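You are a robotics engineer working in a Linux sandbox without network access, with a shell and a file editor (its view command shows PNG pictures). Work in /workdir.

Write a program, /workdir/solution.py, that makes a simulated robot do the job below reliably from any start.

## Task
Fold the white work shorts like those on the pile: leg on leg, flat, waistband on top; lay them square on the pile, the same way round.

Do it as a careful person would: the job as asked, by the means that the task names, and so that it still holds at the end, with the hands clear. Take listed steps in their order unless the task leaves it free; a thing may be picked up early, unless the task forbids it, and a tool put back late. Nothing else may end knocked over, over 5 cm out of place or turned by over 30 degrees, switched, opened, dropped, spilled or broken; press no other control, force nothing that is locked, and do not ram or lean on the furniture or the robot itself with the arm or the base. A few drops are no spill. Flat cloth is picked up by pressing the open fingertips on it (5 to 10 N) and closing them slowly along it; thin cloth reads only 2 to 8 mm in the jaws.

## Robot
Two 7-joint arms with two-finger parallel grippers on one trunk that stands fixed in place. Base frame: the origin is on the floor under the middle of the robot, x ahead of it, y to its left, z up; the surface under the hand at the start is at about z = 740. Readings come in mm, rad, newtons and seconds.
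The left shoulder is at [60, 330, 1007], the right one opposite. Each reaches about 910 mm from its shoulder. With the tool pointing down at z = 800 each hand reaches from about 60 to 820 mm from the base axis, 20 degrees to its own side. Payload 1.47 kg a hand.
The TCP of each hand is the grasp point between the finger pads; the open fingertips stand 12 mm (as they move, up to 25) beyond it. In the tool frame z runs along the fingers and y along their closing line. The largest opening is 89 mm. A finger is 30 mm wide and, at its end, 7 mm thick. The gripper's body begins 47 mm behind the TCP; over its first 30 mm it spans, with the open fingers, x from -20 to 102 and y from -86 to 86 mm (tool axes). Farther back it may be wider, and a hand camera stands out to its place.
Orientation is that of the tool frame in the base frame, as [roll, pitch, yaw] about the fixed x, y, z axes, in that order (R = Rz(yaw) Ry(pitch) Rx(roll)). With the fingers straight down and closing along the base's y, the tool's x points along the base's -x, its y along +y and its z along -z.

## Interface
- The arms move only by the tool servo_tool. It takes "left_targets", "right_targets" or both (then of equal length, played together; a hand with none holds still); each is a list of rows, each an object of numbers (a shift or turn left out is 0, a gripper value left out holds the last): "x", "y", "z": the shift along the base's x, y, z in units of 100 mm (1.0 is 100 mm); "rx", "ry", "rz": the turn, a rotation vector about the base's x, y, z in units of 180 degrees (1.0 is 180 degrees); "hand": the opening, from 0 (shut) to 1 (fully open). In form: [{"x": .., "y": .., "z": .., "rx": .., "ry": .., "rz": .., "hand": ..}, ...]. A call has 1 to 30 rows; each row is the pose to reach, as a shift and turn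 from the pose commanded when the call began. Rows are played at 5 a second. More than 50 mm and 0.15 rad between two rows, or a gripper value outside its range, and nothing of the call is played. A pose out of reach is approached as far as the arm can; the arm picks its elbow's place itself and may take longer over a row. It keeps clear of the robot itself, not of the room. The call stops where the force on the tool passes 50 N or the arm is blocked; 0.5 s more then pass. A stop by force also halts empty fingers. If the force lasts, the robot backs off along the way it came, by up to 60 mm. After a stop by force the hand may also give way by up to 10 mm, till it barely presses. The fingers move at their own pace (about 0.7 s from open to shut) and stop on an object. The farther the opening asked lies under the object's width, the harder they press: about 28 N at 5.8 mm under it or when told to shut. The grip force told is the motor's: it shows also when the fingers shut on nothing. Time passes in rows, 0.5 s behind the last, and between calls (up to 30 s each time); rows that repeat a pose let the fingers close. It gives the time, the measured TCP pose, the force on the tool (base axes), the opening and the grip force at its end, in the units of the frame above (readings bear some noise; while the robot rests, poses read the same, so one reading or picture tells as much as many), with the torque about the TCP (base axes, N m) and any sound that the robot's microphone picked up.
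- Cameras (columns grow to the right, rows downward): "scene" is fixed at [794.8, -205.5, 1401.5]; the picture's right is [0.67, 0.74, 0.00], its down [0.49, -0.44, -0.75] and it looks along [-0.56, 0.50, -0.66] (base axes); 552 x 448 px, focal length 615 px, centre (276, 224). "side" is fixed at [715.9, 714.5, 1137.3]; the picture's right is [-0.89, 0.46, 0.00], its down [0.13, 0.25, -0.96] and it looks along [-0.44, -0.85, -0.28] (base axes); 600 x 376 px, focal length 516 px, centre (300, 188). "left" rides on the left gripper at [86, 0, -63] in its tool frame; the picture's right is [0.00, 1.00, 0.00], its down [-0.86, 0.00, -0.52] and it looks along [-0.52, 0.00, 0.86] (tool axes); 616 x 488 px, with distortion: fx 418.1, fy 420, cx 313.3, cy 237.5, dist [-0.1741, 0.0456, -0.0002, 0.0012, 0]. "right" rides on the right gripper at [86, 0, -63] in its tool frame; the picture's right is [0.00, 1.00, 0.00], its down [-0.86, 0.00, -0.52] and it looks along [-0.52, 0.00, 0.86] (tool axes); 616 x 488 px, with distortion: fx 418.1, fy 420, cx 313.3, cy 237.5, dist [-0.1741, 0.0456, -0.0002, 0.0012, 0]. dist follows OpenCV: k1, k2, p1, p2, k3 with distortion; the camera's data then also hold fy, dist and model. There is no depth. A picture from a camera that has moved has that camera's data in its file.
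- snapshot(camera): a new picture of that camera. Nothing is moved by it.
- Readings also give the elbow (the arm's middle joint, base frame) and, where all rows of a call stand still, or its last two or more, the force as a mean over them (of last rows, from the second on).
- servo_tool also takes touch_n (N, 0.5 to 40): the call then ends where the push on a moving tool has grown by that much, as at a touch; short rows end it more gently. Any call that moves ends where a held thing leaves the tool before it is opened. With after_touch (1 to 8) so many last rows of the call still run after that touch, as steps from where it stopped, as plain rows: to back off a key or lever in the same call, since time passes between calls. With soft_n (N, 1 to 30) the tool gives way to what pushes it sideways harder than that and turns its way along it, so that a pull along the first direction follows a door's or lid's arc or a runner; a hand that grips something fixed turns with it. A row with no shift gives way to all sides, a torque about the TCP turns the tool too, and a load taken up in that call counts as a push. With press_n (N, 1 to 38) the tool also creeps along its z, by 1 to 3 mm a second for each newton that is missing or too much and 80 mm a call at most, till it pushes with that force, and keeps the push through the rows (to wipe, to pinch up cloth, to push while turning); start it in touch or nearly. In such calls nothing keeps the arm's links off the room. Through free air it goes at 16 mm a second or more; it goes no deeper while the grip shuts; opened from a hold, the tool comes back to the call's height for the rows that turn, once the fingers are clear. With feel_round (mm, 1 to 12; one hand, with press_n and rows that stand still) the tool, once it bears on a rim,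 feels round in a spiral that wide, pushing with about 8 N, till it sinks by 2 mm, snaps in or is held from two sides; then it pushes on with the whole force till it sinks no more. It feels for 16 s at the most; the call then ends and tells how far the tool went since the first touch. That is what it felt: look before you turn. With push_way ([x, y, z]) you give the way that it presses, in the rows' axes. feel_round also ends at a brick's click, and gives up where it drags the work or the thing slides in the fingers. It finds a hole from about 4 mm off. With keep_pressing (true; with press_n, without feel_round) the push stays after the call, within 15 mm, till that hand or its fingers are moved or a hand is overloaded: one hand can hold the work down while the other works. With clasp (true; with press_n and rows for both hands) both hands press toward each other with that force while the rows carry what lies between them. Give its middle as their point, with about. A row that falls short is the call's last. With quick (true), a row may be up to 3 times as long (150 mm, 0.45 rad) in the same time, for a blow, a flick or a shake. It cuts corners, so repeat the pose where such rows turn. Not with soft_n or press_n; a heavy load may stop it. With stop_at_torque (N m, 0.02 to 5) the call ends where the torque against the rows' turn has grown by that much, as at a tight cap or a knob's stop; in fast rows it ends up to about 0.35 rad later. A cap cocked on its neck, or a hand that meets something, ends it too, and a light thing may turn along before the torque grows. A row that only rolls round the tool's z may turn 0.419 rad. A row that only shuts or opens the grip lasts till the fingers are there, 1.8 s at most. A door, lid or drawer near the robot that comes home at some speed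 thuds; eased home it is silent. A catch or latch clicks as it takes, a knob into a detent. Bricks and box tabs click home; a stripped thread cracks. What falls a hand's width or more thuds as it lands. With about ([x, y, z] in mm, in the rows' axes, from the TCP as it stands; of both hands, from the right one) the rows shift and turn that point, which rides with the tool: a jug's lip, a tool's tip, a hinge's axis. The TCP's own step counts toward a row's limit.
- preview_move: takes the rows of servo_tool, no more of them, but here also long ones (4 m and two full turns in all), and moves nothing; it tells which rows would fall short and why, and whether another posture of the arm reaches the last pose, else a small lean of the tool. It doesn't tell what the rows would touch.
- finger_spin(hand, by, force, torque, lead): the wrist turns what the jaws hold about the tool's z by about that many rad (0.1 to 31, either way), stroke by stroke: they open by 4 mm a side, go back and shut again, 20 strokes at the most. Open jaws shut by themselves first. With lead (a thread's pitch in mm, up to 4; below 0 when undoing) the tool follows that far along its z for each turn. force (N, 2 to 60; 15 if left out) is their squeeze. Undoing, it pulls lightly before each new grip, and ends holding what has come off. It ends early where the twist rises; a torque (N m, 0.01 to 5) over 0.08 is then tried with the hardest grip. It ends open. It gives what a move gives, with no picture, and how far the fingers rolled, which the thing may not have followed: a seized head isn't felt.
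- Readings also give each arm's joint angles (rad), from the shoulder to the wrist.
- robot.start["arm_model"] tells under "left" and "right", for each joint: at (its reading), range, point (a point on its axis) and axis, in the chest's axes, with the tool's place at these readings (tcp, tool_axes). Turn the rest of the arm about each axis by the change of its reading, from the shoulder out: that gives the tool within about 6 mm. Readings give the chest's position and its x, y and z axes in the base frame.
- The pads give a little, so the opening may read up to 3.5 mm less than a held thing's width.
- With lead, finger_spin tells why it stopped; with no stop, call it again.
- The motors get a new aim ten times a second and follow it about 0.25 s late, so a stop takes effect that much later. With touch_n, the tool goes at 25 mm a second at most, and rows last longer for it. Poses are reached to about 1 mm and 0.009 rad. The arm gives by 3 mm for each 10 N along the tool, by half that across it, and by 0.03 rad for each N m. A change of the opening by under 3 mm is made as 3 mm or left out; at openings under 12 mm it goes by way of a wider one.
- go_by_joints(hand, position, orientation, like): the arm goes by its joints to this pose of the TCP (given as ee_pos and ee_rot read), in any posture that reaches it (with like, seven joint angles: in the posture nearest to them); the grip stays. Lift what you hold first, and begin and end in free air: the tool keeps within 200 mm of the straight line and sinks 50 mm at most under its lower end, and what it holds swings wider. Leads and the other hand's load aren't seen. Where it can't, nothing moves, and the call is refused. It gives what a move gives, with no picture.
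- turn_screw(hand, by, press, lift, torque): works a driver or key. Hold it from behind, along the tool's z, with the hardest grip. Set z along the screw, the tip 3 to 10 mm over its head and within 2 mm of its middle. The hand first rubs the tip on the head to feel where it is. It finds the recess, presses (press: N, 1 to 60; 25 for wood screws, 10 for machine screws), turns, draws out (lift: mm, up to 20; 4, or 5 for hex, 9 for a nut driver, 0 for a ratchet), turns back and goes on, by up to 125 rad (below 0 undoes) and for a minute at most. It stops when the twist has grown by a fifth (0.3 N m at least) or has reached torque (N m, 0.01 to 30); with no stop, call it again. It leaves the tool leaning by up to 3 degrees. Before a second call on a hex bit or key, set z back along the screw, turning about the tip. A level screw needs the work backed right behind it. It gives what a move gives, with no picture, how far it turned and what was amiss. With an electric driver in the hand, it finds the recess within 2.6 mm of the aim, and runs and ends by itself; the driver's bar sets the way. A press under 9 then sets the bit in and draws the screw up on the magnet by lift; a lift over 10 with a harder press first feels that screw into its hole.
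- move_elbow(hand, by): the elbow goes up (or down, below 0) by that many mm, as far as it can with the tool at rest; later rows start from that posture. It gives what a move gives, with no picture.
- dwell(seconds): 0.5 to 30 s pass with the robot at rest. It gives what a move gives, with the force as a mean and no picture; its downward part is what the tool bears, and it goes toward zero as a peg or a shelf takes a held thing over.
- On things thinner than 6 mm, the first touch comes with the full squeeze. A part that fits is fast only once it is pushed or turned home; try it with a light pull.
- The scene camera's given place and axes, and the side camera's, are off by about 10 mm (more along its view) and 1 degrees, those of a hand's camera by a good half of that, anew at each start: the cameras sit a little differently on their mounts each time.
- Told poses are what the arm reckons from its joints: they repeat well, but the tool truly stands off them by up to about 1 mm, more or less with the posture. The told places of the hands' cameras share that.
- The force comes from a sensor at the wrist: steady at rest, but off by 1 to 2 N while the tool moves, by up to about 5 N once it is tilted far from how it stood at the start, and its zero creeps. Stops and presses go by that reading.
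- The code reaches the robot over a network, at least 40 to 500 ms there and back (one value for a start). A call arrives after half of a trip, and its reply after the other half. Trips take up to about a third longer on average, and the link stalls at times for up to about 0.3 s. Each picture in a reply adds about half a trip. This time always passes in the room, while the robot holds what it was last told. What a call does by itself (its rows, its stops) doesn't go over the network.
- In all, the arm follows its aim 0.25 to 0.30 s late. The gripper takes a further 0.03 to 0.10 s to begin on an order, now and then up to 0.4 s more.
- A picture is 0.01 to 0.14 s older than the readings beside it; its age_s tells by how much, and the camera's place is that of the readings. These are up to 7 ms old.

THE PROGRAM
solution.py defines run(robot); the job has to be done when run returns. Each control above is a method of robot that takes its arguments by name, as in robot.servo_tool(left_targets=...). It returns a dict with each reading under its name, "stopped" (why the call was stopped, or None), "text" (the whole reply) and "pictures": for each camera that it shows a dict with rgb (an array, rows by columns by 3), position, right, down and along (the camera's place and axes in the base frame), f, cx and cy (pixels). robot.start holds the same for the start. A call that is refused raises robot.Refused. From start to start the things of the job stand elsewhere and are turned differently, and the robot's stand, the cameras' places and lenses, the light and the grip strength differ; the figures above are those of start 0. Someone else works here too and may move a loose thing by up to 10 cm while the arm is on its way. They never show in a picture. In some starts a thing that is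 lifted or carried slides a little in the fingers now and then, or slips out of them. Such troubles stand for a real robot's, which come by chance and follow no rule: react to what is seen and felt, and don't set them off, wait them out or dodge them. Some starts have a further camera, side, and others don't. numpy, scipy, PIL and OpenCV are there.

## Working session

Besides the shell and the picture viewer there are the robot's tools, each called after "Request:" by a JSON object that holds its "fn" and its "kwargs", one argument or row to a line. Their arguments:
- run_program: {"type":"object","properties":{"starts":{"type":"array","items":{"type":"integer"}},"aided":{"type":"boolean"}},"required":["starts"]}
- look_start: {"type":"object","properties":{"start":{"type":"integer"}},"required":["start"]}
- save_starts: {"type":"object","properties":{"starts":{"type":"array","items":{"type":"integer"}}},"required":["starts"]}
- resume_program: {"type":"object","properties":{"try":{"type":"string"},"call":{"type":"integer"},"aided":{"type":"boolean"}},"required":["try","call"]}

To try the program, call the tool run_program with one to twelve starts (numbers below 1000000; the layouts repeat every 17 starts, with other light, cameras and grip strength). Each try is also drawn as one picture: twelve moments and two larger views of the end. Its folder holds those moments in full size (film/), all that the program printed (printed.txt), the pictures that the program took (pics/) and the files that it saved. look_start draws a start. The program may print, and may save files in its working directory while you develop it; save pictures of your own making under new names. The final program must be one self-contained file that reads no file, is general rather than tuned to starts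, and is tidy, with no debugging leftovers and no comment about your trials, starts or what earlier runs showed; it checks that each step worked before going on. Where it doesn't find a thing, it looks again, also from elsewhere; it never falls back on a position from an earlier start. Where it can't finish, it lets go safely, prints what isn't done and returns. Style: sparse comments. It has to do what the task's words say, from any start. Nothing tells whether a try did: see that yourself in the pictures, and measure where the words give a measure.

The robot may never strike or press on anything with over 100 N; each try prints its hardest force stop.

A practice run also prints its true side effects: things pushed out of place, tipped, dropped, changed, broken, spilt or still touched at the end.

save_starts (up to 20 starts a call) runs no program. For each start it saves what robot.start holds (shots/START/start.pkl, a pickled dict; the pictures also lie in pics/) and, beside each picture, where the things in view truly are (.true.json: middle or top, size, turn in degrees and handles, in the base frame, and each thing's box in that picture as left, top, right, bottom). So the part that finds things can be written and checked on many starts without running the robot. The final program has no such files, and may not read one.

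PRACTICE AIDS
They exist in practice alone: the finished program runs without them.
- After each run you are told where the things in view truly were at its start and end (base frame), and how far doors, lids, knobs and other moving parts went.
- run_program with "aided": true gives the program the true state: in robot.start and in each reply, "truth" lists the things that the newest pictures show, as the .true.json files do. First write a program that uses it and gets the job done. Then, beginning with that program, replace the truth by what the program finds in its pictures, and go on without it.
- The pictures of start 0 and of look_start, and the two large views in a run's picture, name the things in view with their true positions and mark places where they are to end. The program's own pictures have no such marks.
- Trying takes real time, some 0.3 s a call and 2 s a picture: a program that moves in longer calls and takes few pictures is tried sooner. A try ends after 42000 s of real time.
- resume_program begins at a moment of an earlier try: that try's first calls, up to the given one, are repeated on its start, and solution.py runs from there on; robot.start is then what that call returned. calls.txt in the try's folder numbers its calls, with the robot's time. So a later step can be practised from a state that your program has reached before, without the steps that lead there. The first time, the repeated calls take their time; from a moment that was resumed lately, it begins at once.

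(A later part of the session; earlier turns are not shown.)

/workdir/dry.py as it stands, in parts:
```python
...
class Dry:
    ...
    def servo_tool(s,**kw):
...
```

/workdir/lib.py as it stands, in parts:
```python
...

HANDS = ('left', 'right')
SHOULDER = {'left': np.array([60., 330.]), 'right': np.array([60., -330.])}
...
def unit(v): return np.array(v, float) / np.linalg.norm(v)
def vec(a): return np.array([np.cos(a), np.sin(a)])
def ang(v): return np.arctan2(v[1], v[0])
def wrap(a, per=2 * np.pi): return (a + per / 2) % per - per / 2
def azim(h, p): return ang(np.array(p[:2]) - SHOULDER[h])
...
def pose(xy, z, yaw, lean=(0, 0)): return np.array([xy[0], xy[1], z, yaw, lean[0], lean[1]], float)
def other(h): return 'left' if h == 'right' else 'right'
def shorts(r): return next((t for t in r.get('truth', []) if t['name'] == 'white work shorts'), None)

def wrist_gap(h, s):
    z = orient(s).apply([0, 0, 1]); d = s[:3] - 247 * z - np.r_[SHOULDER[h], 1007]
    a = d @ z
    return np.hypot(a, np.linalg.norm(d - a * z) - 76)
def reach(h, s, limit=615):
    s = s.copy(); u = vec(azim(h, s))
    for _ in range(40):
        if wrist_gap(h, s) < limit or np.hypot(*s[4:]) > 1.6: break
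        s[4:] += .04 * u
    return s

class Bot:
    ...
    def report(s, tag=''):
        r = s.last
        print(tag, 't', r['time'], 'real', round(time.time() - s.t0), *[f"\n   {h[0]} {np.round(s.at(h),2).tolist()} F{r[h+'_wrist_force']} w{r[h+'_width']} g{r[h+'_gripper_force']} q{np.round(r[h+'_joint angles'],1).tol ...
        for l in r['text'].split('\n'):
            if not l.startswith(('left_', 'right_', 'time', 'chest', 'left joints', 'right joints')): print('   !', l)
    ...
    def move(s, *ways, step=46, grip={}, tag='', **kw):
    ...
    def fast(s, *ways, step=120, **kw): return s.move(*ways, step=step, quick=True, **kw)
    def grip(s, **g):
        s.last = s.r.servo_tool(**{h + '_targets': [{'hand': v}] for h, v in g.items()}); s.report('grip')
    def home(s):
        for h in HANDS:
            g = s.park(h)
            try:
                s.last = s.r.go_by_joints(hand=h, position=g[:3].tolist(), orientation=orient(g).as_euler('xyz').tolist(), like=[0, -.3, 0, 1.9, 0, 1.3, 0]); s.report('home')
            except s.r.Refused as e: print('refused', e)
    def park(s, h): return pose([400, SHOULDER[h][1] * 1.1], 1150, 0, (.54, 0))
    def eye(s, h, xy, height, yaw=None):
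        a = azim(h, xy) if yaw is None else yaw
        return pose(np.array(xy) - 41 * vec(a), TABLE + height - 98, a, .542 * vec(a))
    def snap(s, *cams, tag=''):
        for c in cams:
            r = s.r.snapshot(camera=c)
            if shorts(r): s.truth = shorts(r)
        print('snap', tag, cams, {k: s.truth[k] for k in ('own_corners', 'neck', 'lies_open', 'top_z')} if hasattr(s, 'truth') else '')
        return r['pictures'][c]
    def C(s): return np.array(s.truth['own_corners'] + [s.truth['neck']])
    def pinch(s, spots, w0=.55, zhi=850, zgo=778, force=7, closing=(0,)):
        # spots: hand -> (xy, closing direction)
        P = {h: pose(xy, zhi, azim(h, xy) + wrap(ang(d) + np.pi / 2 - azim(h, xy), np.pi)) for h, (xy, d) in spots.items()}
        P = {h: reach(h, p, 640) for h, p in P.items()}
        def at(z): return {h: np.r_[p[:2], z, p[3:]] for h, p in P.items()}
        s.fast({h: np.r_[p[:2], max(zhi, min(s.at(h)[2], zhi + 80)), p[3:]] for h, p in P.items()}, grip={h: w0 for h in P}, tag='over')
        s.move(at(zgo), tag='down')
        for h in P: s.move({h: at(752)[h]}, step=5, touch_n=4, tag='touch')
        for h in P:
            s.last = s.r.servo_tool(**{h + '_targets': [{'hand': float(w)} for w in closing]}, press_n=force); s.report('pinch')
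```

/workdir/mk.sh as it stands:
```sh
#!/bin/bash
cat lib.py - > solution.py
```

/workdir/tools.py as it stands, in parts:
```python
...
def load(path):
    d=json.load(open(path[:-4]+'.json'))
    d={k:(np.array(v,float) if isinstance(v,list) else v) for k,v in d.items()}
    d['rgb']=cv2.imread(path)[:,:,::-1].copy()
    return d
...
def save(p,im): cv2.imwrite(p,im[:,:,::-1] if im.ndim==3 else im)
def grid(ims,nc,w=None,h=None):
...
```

View /workdir/pics/v.png

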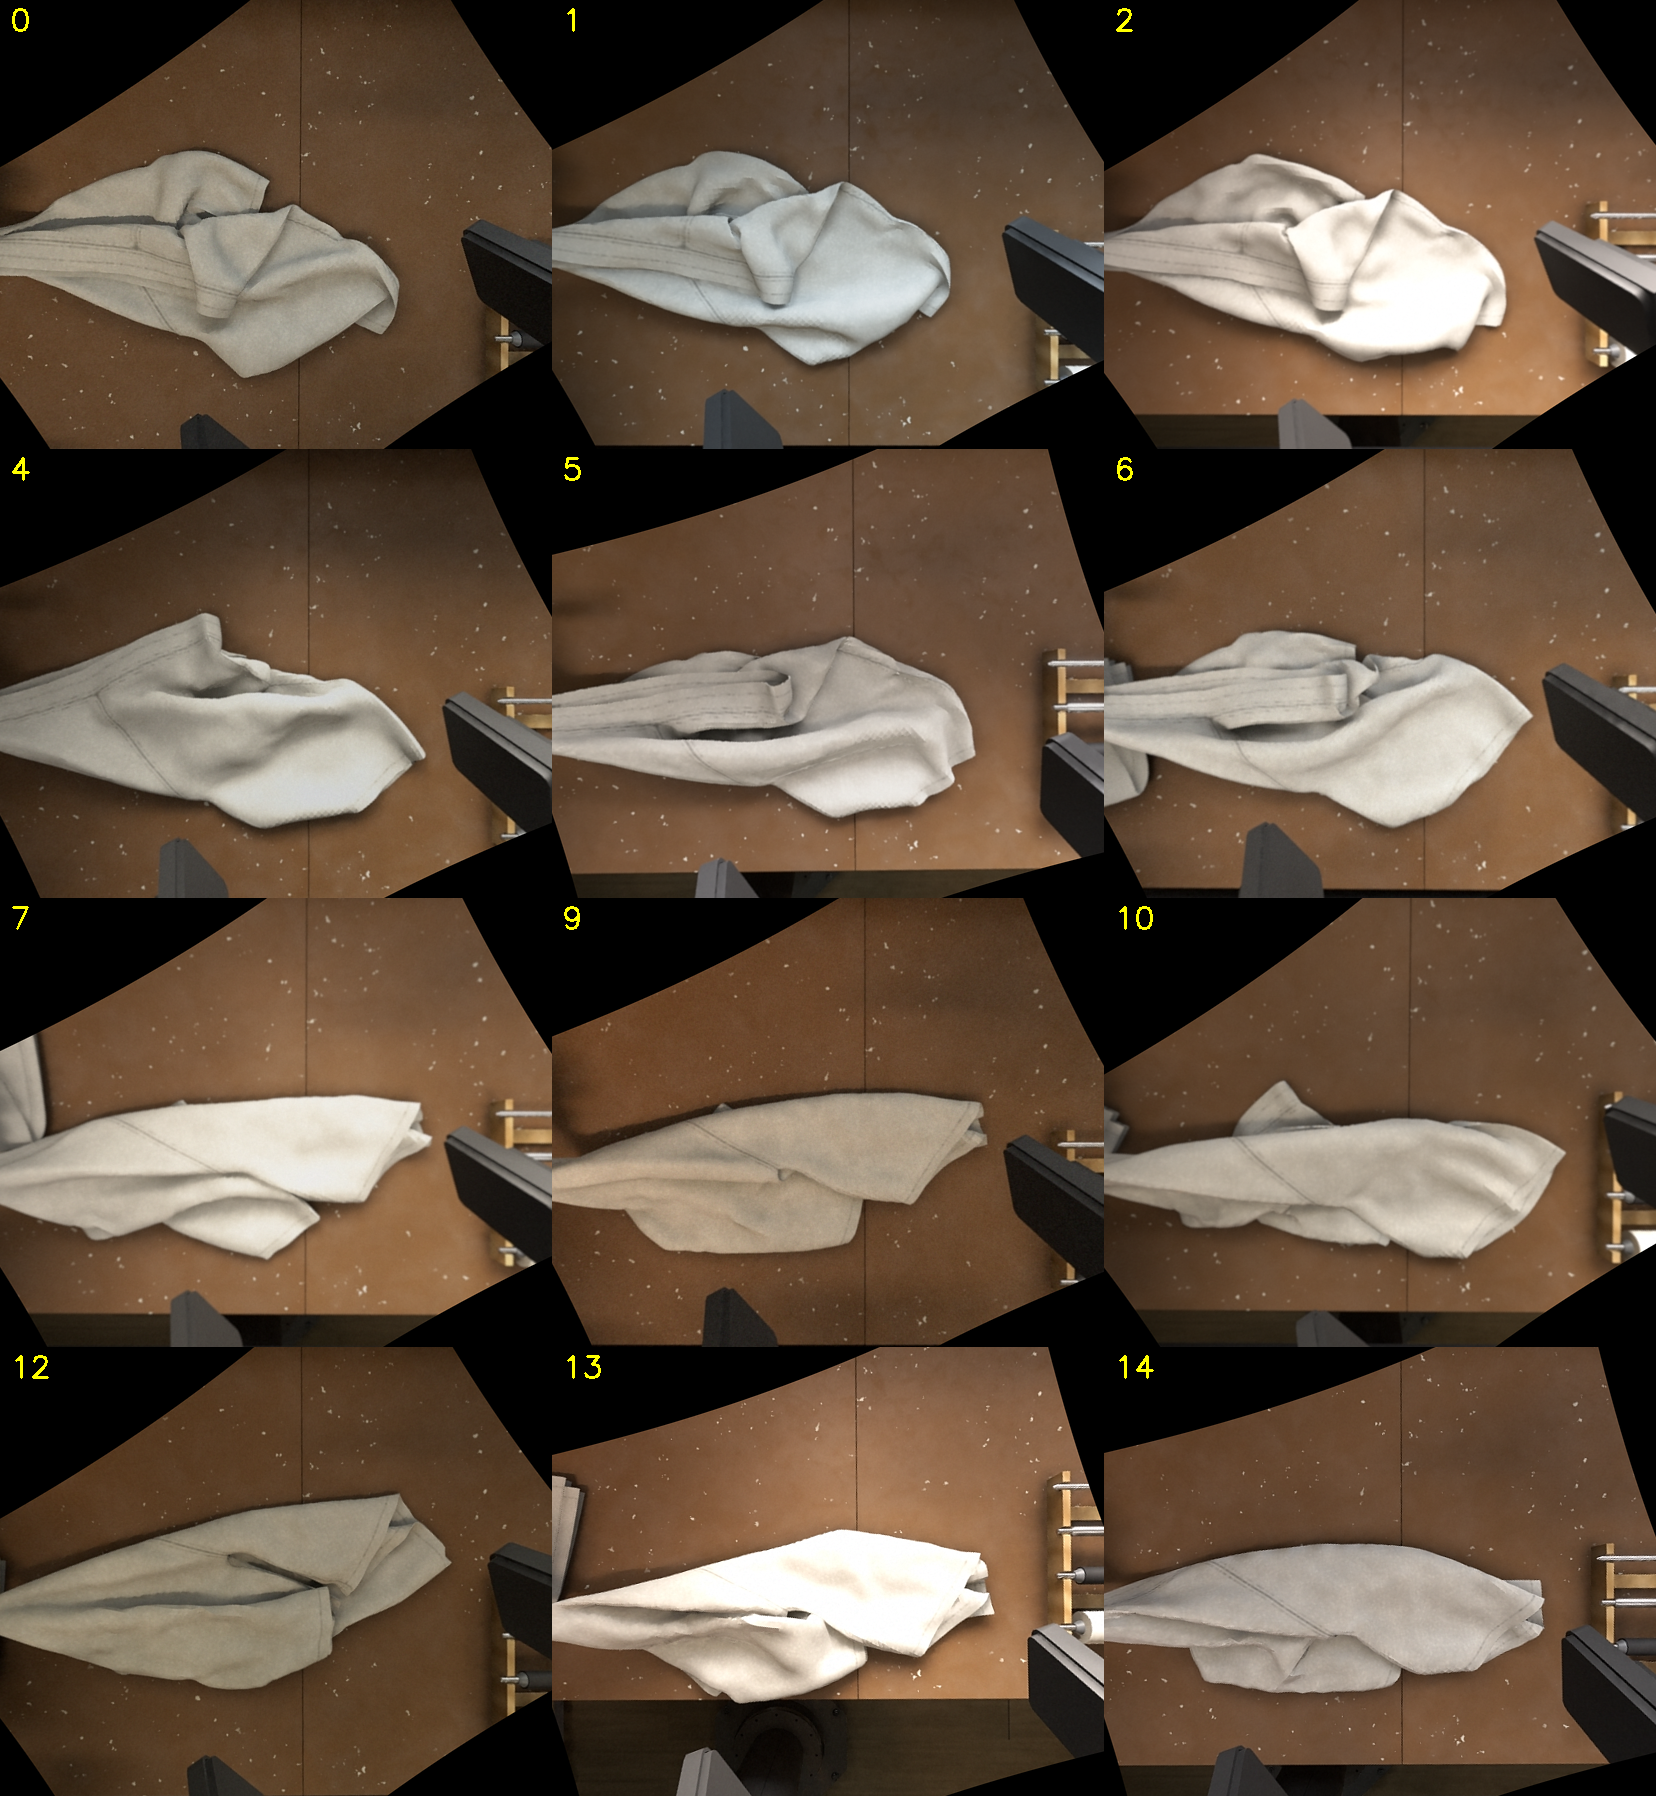

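View /workdir/pics/v2.png

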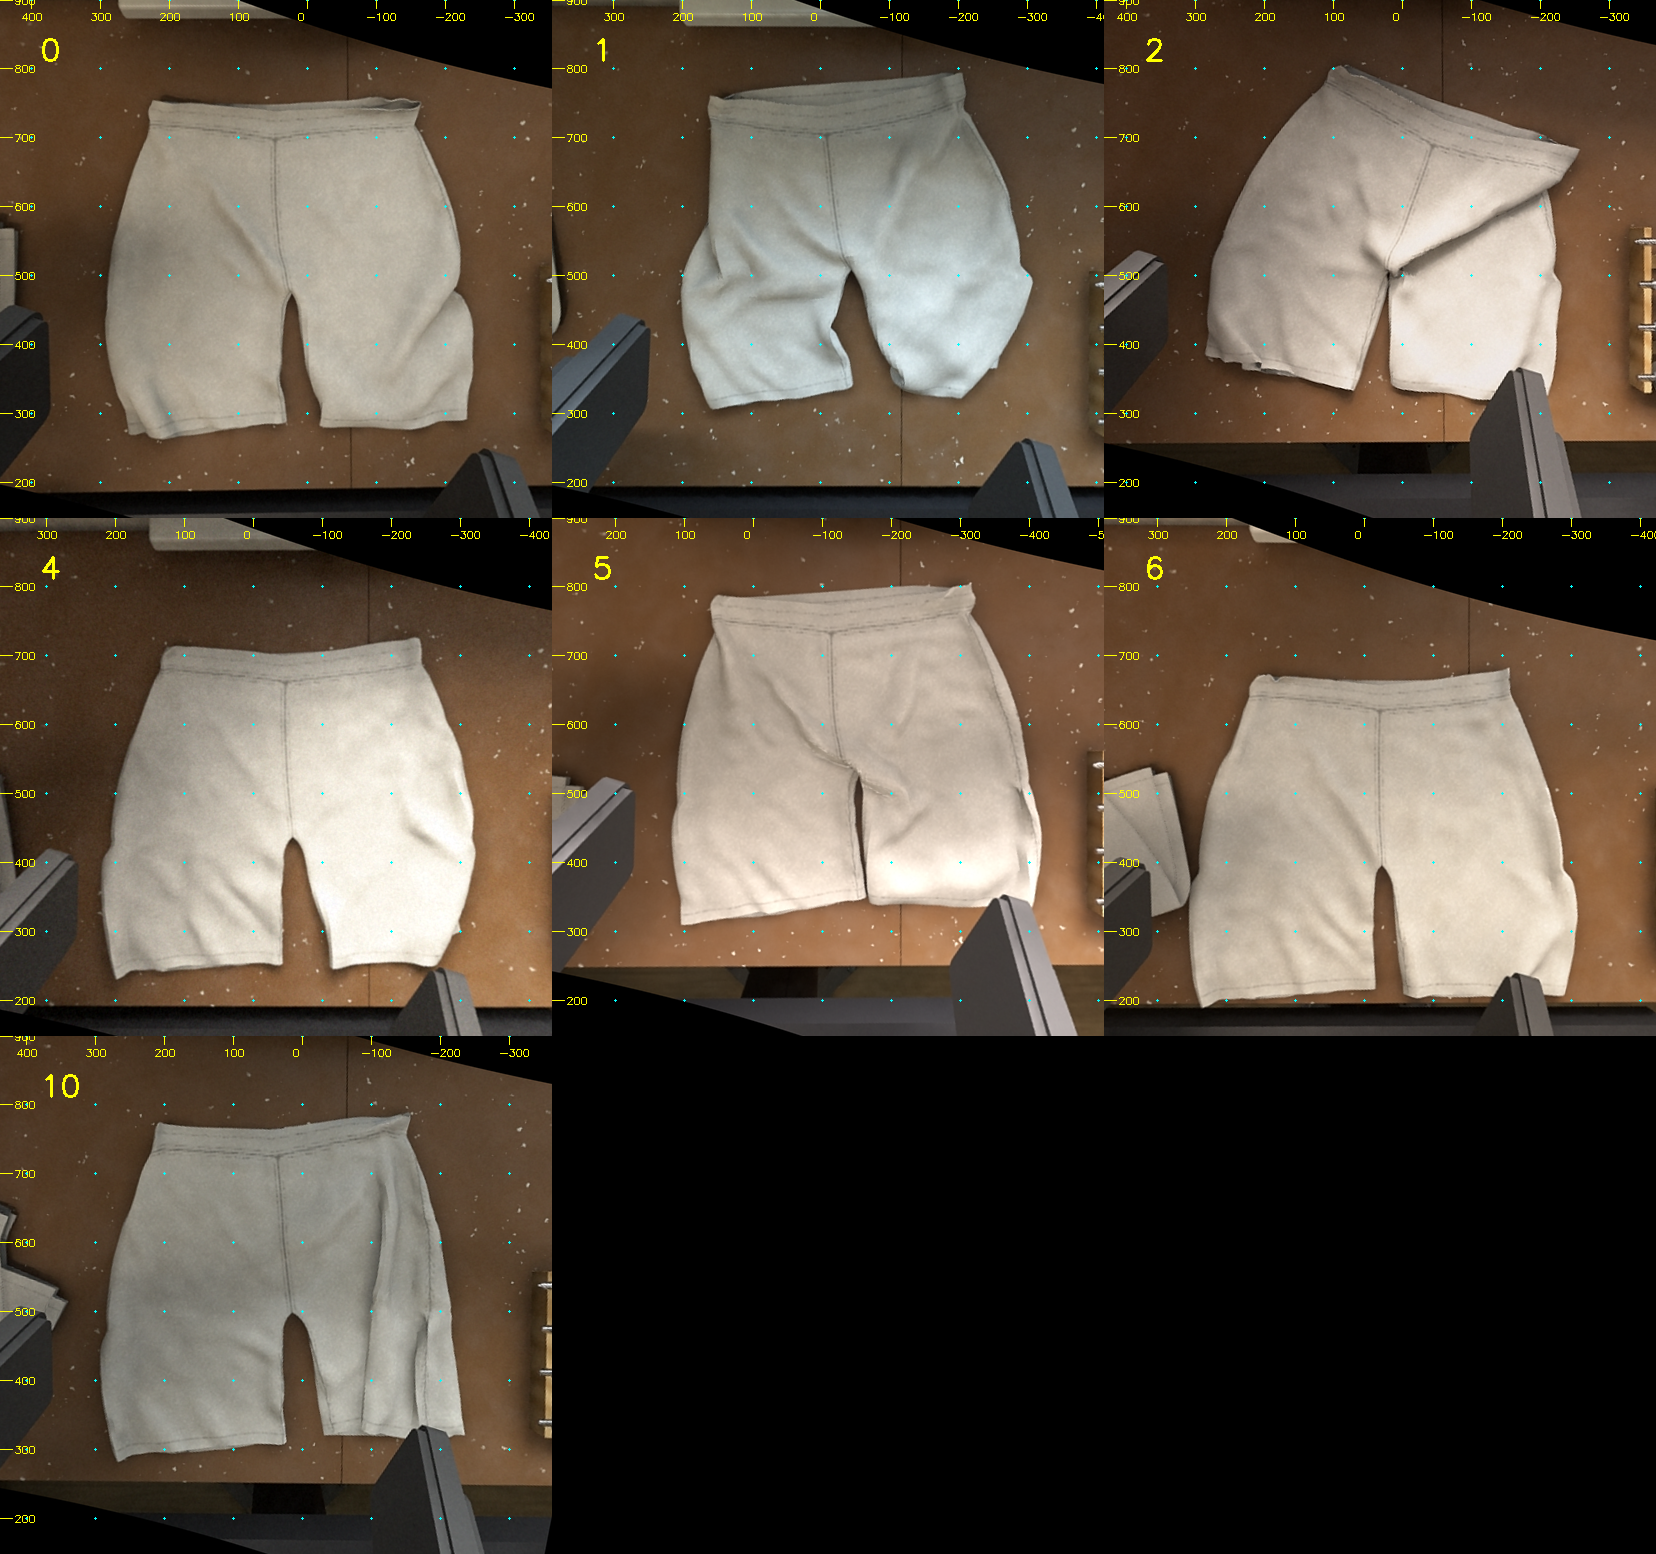

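```bash
cd /workdir; for s in 0 1 2 6; do echo == $s; grep -A2 -E "^(down|touch|pinch|grip|home)" runs/005_start$s/printed.txt | grep -v "^--" | cut -c1-100 | paste - - - | sed 's/  */ /g' | sed -E 's/q\[[^]]*\]?//g' | cut -c1-200; done; python3 -c "
from tools import *
ims=[]
for s,f in ((6,'041_left'),(6,'042_right'),(0,'008_left'),(4,'024_right')):
    c=load(f'runs/005_start{s}/pics/{f}.png'); ims.append(cv2.resize(c['rgb'],None,fx=1.4,fy=1.4,interpolation=cv2.INTER_CUBIC))
save('pics/v.png',grid(ims,2))"
```

```text
== 0
home t 4.6 real 11 	 l [399.3, 362.9, 1150.3, 0.0, 0.54, 0.0] F[-0.3, 0.5, 0.4] w88.9 g0.1  F[-0.2, 0.0, -0.2] w88.9 g0.1 
home t 8.2 real 19 	 l [399.6, 362.9, 1150.2, 0.0, 0.54, 0.0] F[-0.7, 0.3, 0.6] w88.9 g0.1  F[-0.5, -0.6, 0.2] w88.9 g0.0 
down t 16.1 real 66 	 l [580.6, 144.7, 790.9, -1.57, -0.0, 0.01] F[-0.2, -0.5, 0.7] w48.6 g0.1  F[-0.4, -0.5, 0.0] w88.9 g0.1 
touch t 17.9 real 169 	 l [582.2, 145.1, 771.0, -1.57, 0.0, -0.0] F[-0.3, 0.4, 2.5] w49.0 g0.6  F[-0.3, -0.6, -0.1] w88.9 g0.1 
pinch t 19.7 real 267 	 l [581.5, 145.3, 768.3, -1.57, 0.0, 0.0] F[-2.6, 0.9, 6.7] w2.7 g28.1  F[-0.1, -0.5, 0.0] w88.9 g0.0 
down t 38.9 real 952 	 l [469.9, 361.0, 859.2, -2.49, -0.0, -0.49] F[-1.0, 0.7, 1.1] w2.7 g27.7  F[-0.4, 0.9, 1.6] w48.6 g0.1 
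touch t 40.2 real 1009 	 l [469.9, 361.0, 859.3, -2.49, 0.0, -0.49] F[-1.0, 0.6, 0.8] w2.7 g28.0  F[-0.5, 0.5, 2.2] w49.0 g0.1 
pinch t 43.2 real 1153 	 l [469.8, 360.9, 859.3, -2.49, 0.0, -0.49] F[-1.1, 0.5, 0.9] w2.7 g27.2  F[-0.9, -0.5, 7.5] w4.2 g27.8 
grip t 54.7 real 1546 	 l [704.9, 199.7, 793.0, -2.49, -0.0, -0.01] F[-0.2, -0.3, 0.1] w35.7 g0.1  F[-0.1, 0.0, 0.0] w36.1 g0.0 
== 1
home t 3.5 real 8 	 l [399.6, 362.6, 1150.0, 0.0, 0.54, 0.0] F[0.4, -0.3, 0.6] w88.8 g0.1  F[-0.1, 0.0, 0.0] w88.8 g0.1 
home t 7.4 real 18 	 l [399.9, 362.7, 1150.1, -0.0, 0.54, 0.0] F[0.3, -0.3, 0.3] w88.8 g0.0  F[0.1, 0.2, -0.3] w88.8 g0.1 
down t 17.5 real 101 	 l [596.5, 147.9, 788.9, -1.16, 0.01, -0.0] F[-0.1, 0.0, 0.5] w48.8 g0.1  F[0.1, 0.2, -0.1] w88.8 g0.1 
touch t 19.6 real 220 	 l [597.0, 147.4, 769.9, -1.16, -0.0, 0.0] F[0.2, 0.2, 2.8] w49.2 g0.3  F[-0.1, 0.2, -0.1] w88.8 g0.1 
pinch t 22.2 real 375 	 l [596.0, 146.8, 768.0, -1.16, -0.0, -0.0] F[-2.1, -0.6, 6.5] w2.8 g27.8  F[0.0, 0.1, 0.0] w88.8 g0.1 
down t 45.4 real 1204 	 l [470.1, 311.0, 859.3, -2.49, -0.01, -0.5] F[-0.4, -0.6, -0.4] w2.8 g27.8  F[0.1, 0.0, 0.9] w48.8 g0.0 
touch t 47.0 real 1271 	 l [470.0, 311.0, 859.4, -2.49, -0.01, -0.5] F[-0.4, -0.7, -0.3] w2.8 g28.0  F[0.0, -0.5, 2.4] w48.8 g0.3 
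pinch t 50.2 real 1412 	 l [470.1, 310.9, 859.3, -2.49, -0.01, -0.5] F[-0.5, -1.0, -0.5] w2.8 g28.2  F[-0.7, 1.6, 7.1] w3.2 g28.1 
grip t 63.4 real 1775 	 l [705.2, 152.5, 790.9, -2.49, 0.0, -0.01] F[-0.2, 0.1, 0.0] w35.6 g0.1  F[0.1, 0.3, 0.1] w35.2 g0.1 
== 2
home t 3.8 real 9 	 l [400.4, 363.1, 1150.1, 0.0, 0.54, 0.0] F[-0.5, -0.8, 0.2] w88.8 g0.1  F[0.2, -0.2, 0.0] w88.8 g0.0 
home t 7.4 real 18 	 l [400.5, 363.1, 1150.1, 0.0, 0.54, 0.0] F[-0.5, -0.7, 0.4] w88.8 g0.0  F[0.1, -0.4, 0.1] w88.8 g0.0 
down t 12.7 real 58 	 l [621.5, 237.7, 788.9, -1.12, -0.0, 0.0] F[-0.2, 0.2, 0.5] w48.8 g0.3  F[0.4, -0.5, -0.2] w88.8 g0.0 
touch t 14.6 real 163 	 l [621.4, 238.8, 770.7, -1.12, -0.0, 0.0] F[0.5, -0.1, 2.4] w48.8 g0.1  F[0.0, -0.5, 0.0] w88.8 g0.0 
pinch t 21.6 real 525 	 l [621.0, 238.2, 768.3, -1.12, 0.01, -0.0] F[-1.3, -0.7, 7.3] w3.1 g9.5  F[0.1, -0.2, 0.0] w88.8 g0.1 
down t 40.8 real 1170 	 l [470.5, 360.8, 860.3, -2.48, 0.0, -0.5] F[-0.6, -0.2, -0.5] w2.9 g9.0  F[0.1, -0.2, 1.5] w48.8 g0.1 
touch t 42.1 real 1226 	 l [470.4, 360.8, 860.4, -2.48, 0.0, -0.5] F[-0.3, -0.1, -0.4] w2.9 g9.7  F[-0.1, 0.1, 2.9] w48.8 g0.6 
pinch t 45.2 real 1374 	 l [470.5, 360.7, 860.4, -2.48, 0.0, -0.5] F[-0.3, -0.3, -0.2] w2.9 g10.1  F[0.3, -2.0, 8.5] w9.2 g28.5 
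grip t 57.7 real 1701 	 l [755.8, 206.7, 790.4, -2.48, 0.08, -0.01] F[0.2, -0.1, 0.2] w35.2 g0.1  F[0.0, 0.2, 0.4] w35.2 g0.0 
== 6
home t 3.8 real 9 	 l [399.9, 363.3, 1149.7, 0.0, 0.54, -0.0] F[0.2, -0.1, -0.6] w88.8 g0.0  F[0.4, 0.3, -0.1] w88.8 g0.1 
home t 7.5 real 17 	 l [399.9, 363.2, 1149.9, 0.0, 0.54, 0.0] F[0.2, 0.2, -0.4] w88.8 g0.0  F[0.2, 0.1, -0.4] w88.8 g0.1 
down t 16.3 real 69 	 l [520.2, 91.7, 789.8, -1.32, 0.0, 0.0] F[0.0, 0.2, -0.1] w48.8 g0.1  F[0.3, 0.1, -0.3] w88.8 g0.1 
touch t 18.5 real 189 	 l [522.4, 91.8, 770.6, -1.32, -0.0, -0.0] F[0.3, 0.4, 2.0] w49.2 g0.2  F[0.3, 0.1, -0.2] w88.8 g0.1 
pinch t 21.8 real 372 	 l [522.3, 90.6, 768.0, -1.33, 0.0, -0.01] F[-1.3, -0.7, 6.3] w2.8 g27.8  F[0.3, 0.1, -0.3] w88.8 g0.1 
down t 42.6 real 1113 	 l [471.6, 290.5, 856.8, -1.23, 0.0, -0.49] F[-0.4, -0.5, -0.4] w2.8 g28.2  F[0.4, 0.1, 1.5] w49.2 g0.3 
touch t 44.1 real 1186 	 l [471.6, 290.5, 856.8, -1.23, 0.0, -0.49] F[-0.5, -0.8, -0.7] w2.8 g27.5  F[0.3, 0.5, 2.8] w49.2 g0.1 
pinch t 47.7 real 1386 	 l [471.6, 290.2, 856.6, -1.23, 0.0, -0.49] F[-0.3, -2.0, -1.1] w2.8 g27.8  F[0.9, 1.2, 7.5] w9.2 g27.6 
grip t 61.9 real 1805 	 l [655.2, 132.5, 792.4, -1.24, 0.0, 0.01] F[-0.4, -0.3, -0.3] w35.6 g0.1  F[0.3, 0.4, -0.2] w36.1 g0.0 Traceback (most recent call last):
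  File "<string>", line 5, in <module>
    c=load(f'runs/005_start{s}/pics/{f}.png'); ims.append(cv2.resize(c['rgb'],None,fx=1.4,fy=1.4,interpolation=cv2.INTER_CUBIC))
  File "/workdir/tools.py", line 3, in load
    d=json.load(open(path[:-4]+'.json'))
                ~~~~^^^^^^^^^^^^^^^^^^^
FileNotFoundError: [Errno 2] No such file or directory: 'runs/005_start6/pics/042_right.json'
```

View /workdir/pics/v.png

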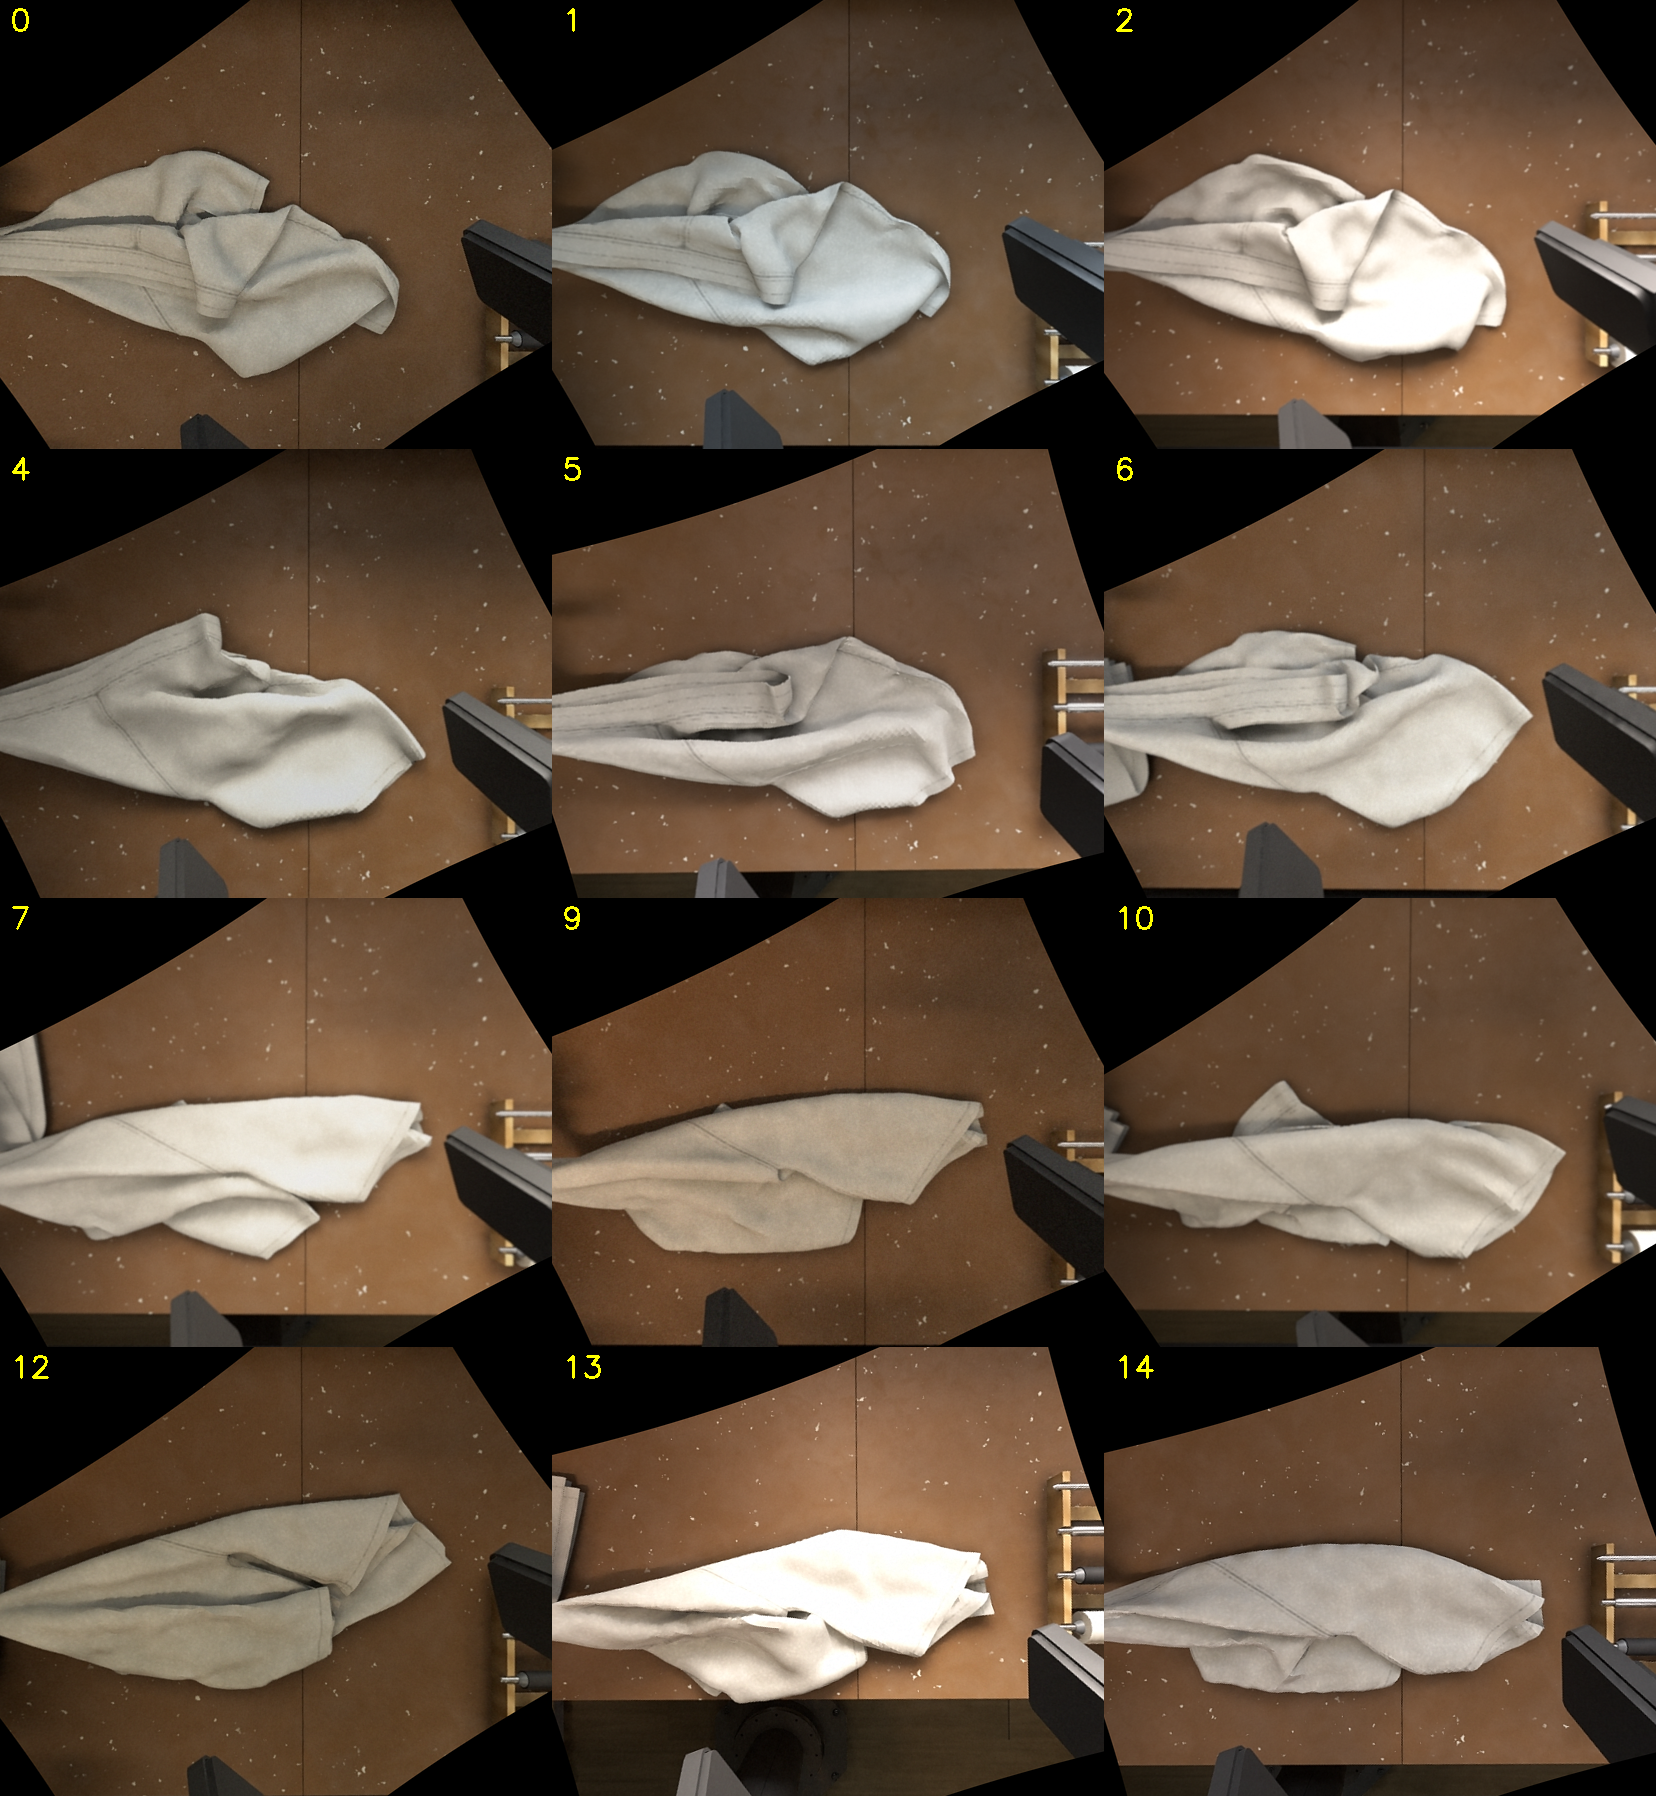

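```bash
cd /workdir; python3 - <<'E'
s=open('lib.py').read()
s=s.replace("HANDS = ('left'","""_LOG = open('log.txt', 'w')
import builtins
def print(*a, **k): builtins.print(*a, file=_LOG, flush=True)
HANDS = ('left'""")
s=s[:s.index("    def pinch(s, spots")]+'''    def jaw(s, h, xy, d, z=850, lean=(0, 0), prefer=None):
        a = azim(h, xy) if prefer is None else prefer
        p = pose(xy, 768, a + wrap(ang(d) + np.pi / 2 - a, np.pi), lean)
        side = vec(p[3]); side *= np.sign(side @ vec(azim(h, xy)))
        for _ in range(20):
            if wrist_gap(h, p) < 635: break
            p[4:] += .03 * side
        p[:2] -= 25 * p[4:]; p[2] = z
        return p
    def pinch(s, P, w0=.55, zgo=778, force=7):
        def at(z): return {h: np.r_[p[:2], z, p[3:]] for h, p in P.items()}
        s.fast({h: reach(h, np.r_[p[:2], max(p[2], min(s.at(h)[2], p[2] + 60)), p[3:]], 640) for h, p in P.items()}, grip={h: w0 for h in P}, tag='over')
        s.move(at(zgo), tag='down')
        for h in P: s.move({h: at(752)[h]}, step=5, touch_n=4, tag='touch')
        for h in P:
            s.last = s.r.servo_tool(**{h + '_targets': [{'hand': 0}]}, press_n=force); s.report('pinch')
    def release(s, away, w=.45):
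        s.grip(**{h: w for h in away})
        s.move({h: reach(h, s.at(h) + np.r_[np.array(d) * 25, 30, 0, 0, 0], 640) for h, d in away.items()}, {h: reach(h, s.at(h) + np.r_[np.array(d) * 30, 120, 0, 0, 0], 640) for h, d in away.items()}, tag='off')
    def look(s, h, xy, height=560, tag=''):
        s.fast({h: reach(h, s.eye(h, xy, height), 640), other(h): s.park(other(h)) + [-50, np.sign(SHOULDER[other(h)][1]) * 100, 0, 0, 0, 0]}, grip=dict(left=1, right=1), tag='look')
        return s.snap(h, tag=tag)
'''
open('lib.py','w').write(s)
E
./mk.sh <<'E'
START = {0: 493.8, 1: 400.4, 2: 434.3, 3: 385.5, 4: 459.7, 5: 423.3, 6: 415.6, 7: 431.2, 8: 386.4, 9: 418.8, 10: 428.4, 11: 384.7, 12: 395.2, 13: 419.0, 14: 434.0, 15: 399.7, 16: 423.8}
ROLL = {0: (190, -420), 1: (190, -470), 2: (240, -420), 4: (190, -520), 6: (190, -520), 7: (240, -470), 8: (190, -320), 9: (190, -520), 10: (240, -420), 12: (190, -420), 15: (240, -320), 16: (290, -320)}
def run(robot):
    b = Bot(robot)
    k = min(START, key=lambda k: abs(START[k] - robot.start['left_ee_pos'][0]))
    i = list(ROLL).index(k); x0, yr = ROLL[k]; yc = yr + 101 + 330
    b.truth = shorts(robot.start); C = b.C(); c = np.array(b.truth['centre'])
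    pile = max((t for t in robot.start['truth'] if t['name'].startswith('folded')), key=lambda t: t['centre'][2])
    pc = np.array(pile['centre'][:2]); f = vec(np.radians(pile['yaw'] + 90)); l = np.array([-f[1], f[0]])
    b.home()
    b.fast({'left': b.eye('left', pc, 480), 'right': b.eye('right', c[:2], 420)}); b.snap('left', 'right')
    d = unit((C[3] - c)[:2])
    b.pinch({'left': b.jaw('left', C[3][:2] + d * 3, d, 900)} , zgo=785) if b.fast({'right': b.park('right')}) else None
    s = b.at('left'); s[2] += 120
    yaw = [-1.2, -1.6, -2.0][i % 3]
    xl = x0 + 250
    b.move({'left': reach('left', s)}, {'left': reach('left', pose([xl, yc - 200], 1420, yaw))}, tag='lift')
    b.move({'left': reach('left', pose([xl, yc + 130], 1150, yaw))}, {'left': pose([xl, yc + 440], 880, yaw, (0, -.5))}, tag='lay')
    b.fast({'right': b.eye('right', [xl, yc + 60], 420)}); b.snap('right')
    C = b.C(); d = unit((C[4] - C[2])[:2]); e = unit((C[1] - C[2])[:2]); e = unit(e - d * (e @ d))
    b.pinch({'right': b.jaw('right', C[2][:2] + d * 6 + e * 10, d)})
    L, R = b.at('left'), b.at('right')
    R2 = R.copy(); R2[2] = 900; L2 = L.copy(); L2[2] = 900; L2[1] -= 30
    yr_ = R[3] + wrap(np.pi / 2 - ang(d))
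    def both(x, z, half, lean): return {'left': reach('left', pose([x, yc + half], z, -1.57, (lean, 0))), 'right': reach('right', pose([x, yc - half], z, yr_, (lean, 0)))}
    b.move({'left': L2, 'right': R2}, both(x0 + 120, 1260, 145, .3), tag='up')
    b.move(both(x0 + 120, 1260, 190, .3), step=5, touch_n=5, tag='stretch')
    half = (b.at('left')[1] - b.at('right')[1]) / 2 - 3
    xb = min(x0 + 450, 60 + np.sqrt(705 ** 2 - (330 - yc + (130 if i % 2 == 0 else 30)) ** 2) - 10)
    b.move(both(max(xb - 490, x0 - 10), 1240, half, .1), both(xb - 240, 980, half, 0), both(xb - 15, 785, half, 0), tag='layflat')
    b.release({'left': (.5, .8), 'right': (.5, -.8)})
    b.look('left', [xb - 170, yc], 600, 'flat')
    # band fold, left over right
    C = b.C(); A, B = C[3][:2], C[2][:2]; u = unit(A - B); v = np.array([u[1], -u[0]])
    h = 'left' if yc > 0 else 'right'
    if h == 'right': b.fast({'left': b.park('left')})
    b.pinch({h: b.jaw(h, A + u * 2 - v * 8, u)})
    s = b.at(h); m = (A + B) / 2 - v * 8; r = np.linalg.norm(A - B) / 2
    ways = [{h: reach(h, pose(m + u * (r - 12) * np.cos(t) - v * 25 * np.sin(t), 785 + (r - 50) * np.sin(t), s[3]), 635)} for t in np.linspace(0, np.pi, 9)[1:]]
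    b.move(*ways, tag='fold')
    b.release({h: -u})
    b.look('left' if yc > 0 else 'right', [xb - 150, yc - 90], 520, 'band folded')
    C = b.C(); E = (C[2][:2] + C[3][:2]) / 2; N = C[4][:2]; u = unit(N - E); v = np.array([u[1], -u[0]])
    def sfold(grips, fold, f, z0):
        def at(a, z): return {h: reach(h, pose(fold + f * a + off, z0 + 25 + z, yaw, lean), 630) for h, (off, yaw, lean) in grips.items()}
        b.move(at(250, 480), tag='above'); b.snap('scene', 'side')
        b.move(at(250, 450), at(170, 410), at(0, 262), tag='legs')
        b.snap('scene', 'side')
        b.move(at(60, 225), at(130, 165), at(200, 90), at(255, 28), tag='over')
    if i % 2 == 0:
        if yc <= 0: b.fast({'right': b.park('right')})
        g = np.clip(np.linalg.norm(N - E) - [60, 75][i // 2 % 2], 100, 135)
        b.pinch({'left': b.jaw('left', N - u * g - v * 4, v, prefer=0.5)}, w0=.7)
        s = b.at('left'); yaw = s[3] + wrap(ang(f) - ang(v))
        b.move({'left': reach('left', pose(s[:2] - v * 60, 950, s[3]))}, {'left': reach('left', pose([x0 + 260, s[1]], 1290, s[3]))}, tag='hang')
        b.fast({'right': pose([x0 + 60, s[1] - 400], 1050, 1.2, (.5, 1.4))}); b.snap('right')
        sfold({'left': (l * (158 - g), yaw, (0, 0))}, pc - f * 135, f, 772)
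        b.release({'left': f}, .6)
    else:
        P = {'left': b.jaw('left', N - u * 28 - v * 4, v, lean=-u * .25, prefer=1), 'right': b.jaw('right', E + u * 14 - v * 4, v, lean=u * .25, prefer=-1)}
        b.pinch(P, w0=.65)
        S = {h: b.at(h) for h in HANDS}; gap = np.linalg.norm(S['left'][:2] - S['right'][:2]) / 2 + 2
        grips = {h: (np.array([0, sg * gap]), S[h][3] + wrap(-ang(v)), (0, -sg * .25)) for h, sg in (('left', 1), ('right', -1))}
        b.move({h: reach(h, pose(S[h][:2] - v * 60, 950, S[h][3], S[h][4:])) for h in HANDS})
        ym = np.clip(0, yc - 100, yc + 150)
        sfold(grips, np.array([x0 + 110, ym]), np.array([1., 0]), 740)
        b.release({'left': (1, .2), 'right': (1, -.2)}, .6)
        im = b.look('left', [x0 + 250, ym - 40], 450, 'packet')
        # the near edge of the packet, from the picture
        C = b.C(); N = C[4][:2]; u = unit(N - (C[2][:2] + C[3][:2]) / 2); v = np.array([u[1], -u[0]])
        q = N - u * 140 - v * np.arange(150, 360)[:, None]
        Q = np.c_[q, np.full(len(q), 752)] - np.array(im['position']); zz = Q @ im['along']; xx, yy = Q @ im['right'] / zz, Q @ im['down'] / zz
        gg = 1 - .174 * (xx * xx + yy * yy)
        px = im['rgb'][np.clip(im['cy'] + im['f'] * yy * gg, 0, 487).astype(int), np.clip(im['cx'] + im['f'] * xx * gg, 0, 615).astype(int)].astype(float)
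        ratio = px[:, 2] / (px[:, 0] + 1); n = np.argmax(np.convolve(ratio < .78 * np.median(ratio[:40]), np.ones(6), 'valid') >= 5)
        edge = q[n]; print('edge', edge, n + 150)
        b.pinch({'left': b.jaw('left', edge + v * 14, v, prefer=.5)}, w0=.8, zgo=790)
        s = b.at('left'); yaw = s[3] + wrap(ang(f) - ang(v))
        def at(a, z): return {'left': reach('left', pose(pc + l * 18 + f * (a - 139), 797 + z, yaw), 630)}
        b.move({'left': pose(s[:2] + v * 40, 880, s[3])}, {'left': reach('left', pose(s[:2] + v * 200, 1090, s[3]))}, tag='hang')
        b.fast({'right': pose([x0 + 60, s[1] - 400], 950, 1.2, (.5, 1.4))}); b.snap('right')
        b.move(at(320, 290)); b.snap('scene', 'side')
        b.move(at(320, 255), at(230, 215), at(110, 120), at(14, 20), tag='onto')
        b.release({'left': -f}, .7)
    b.look('left', pc, 450, 'end'); b.snap('scene', 'side')
E
for k in 0 1 2 4 6 7 8 9 10 12 15 16; do python3 dry.py $k 2>&1 | tail -3; done; grep -c . log.txt
```

```text
224
```

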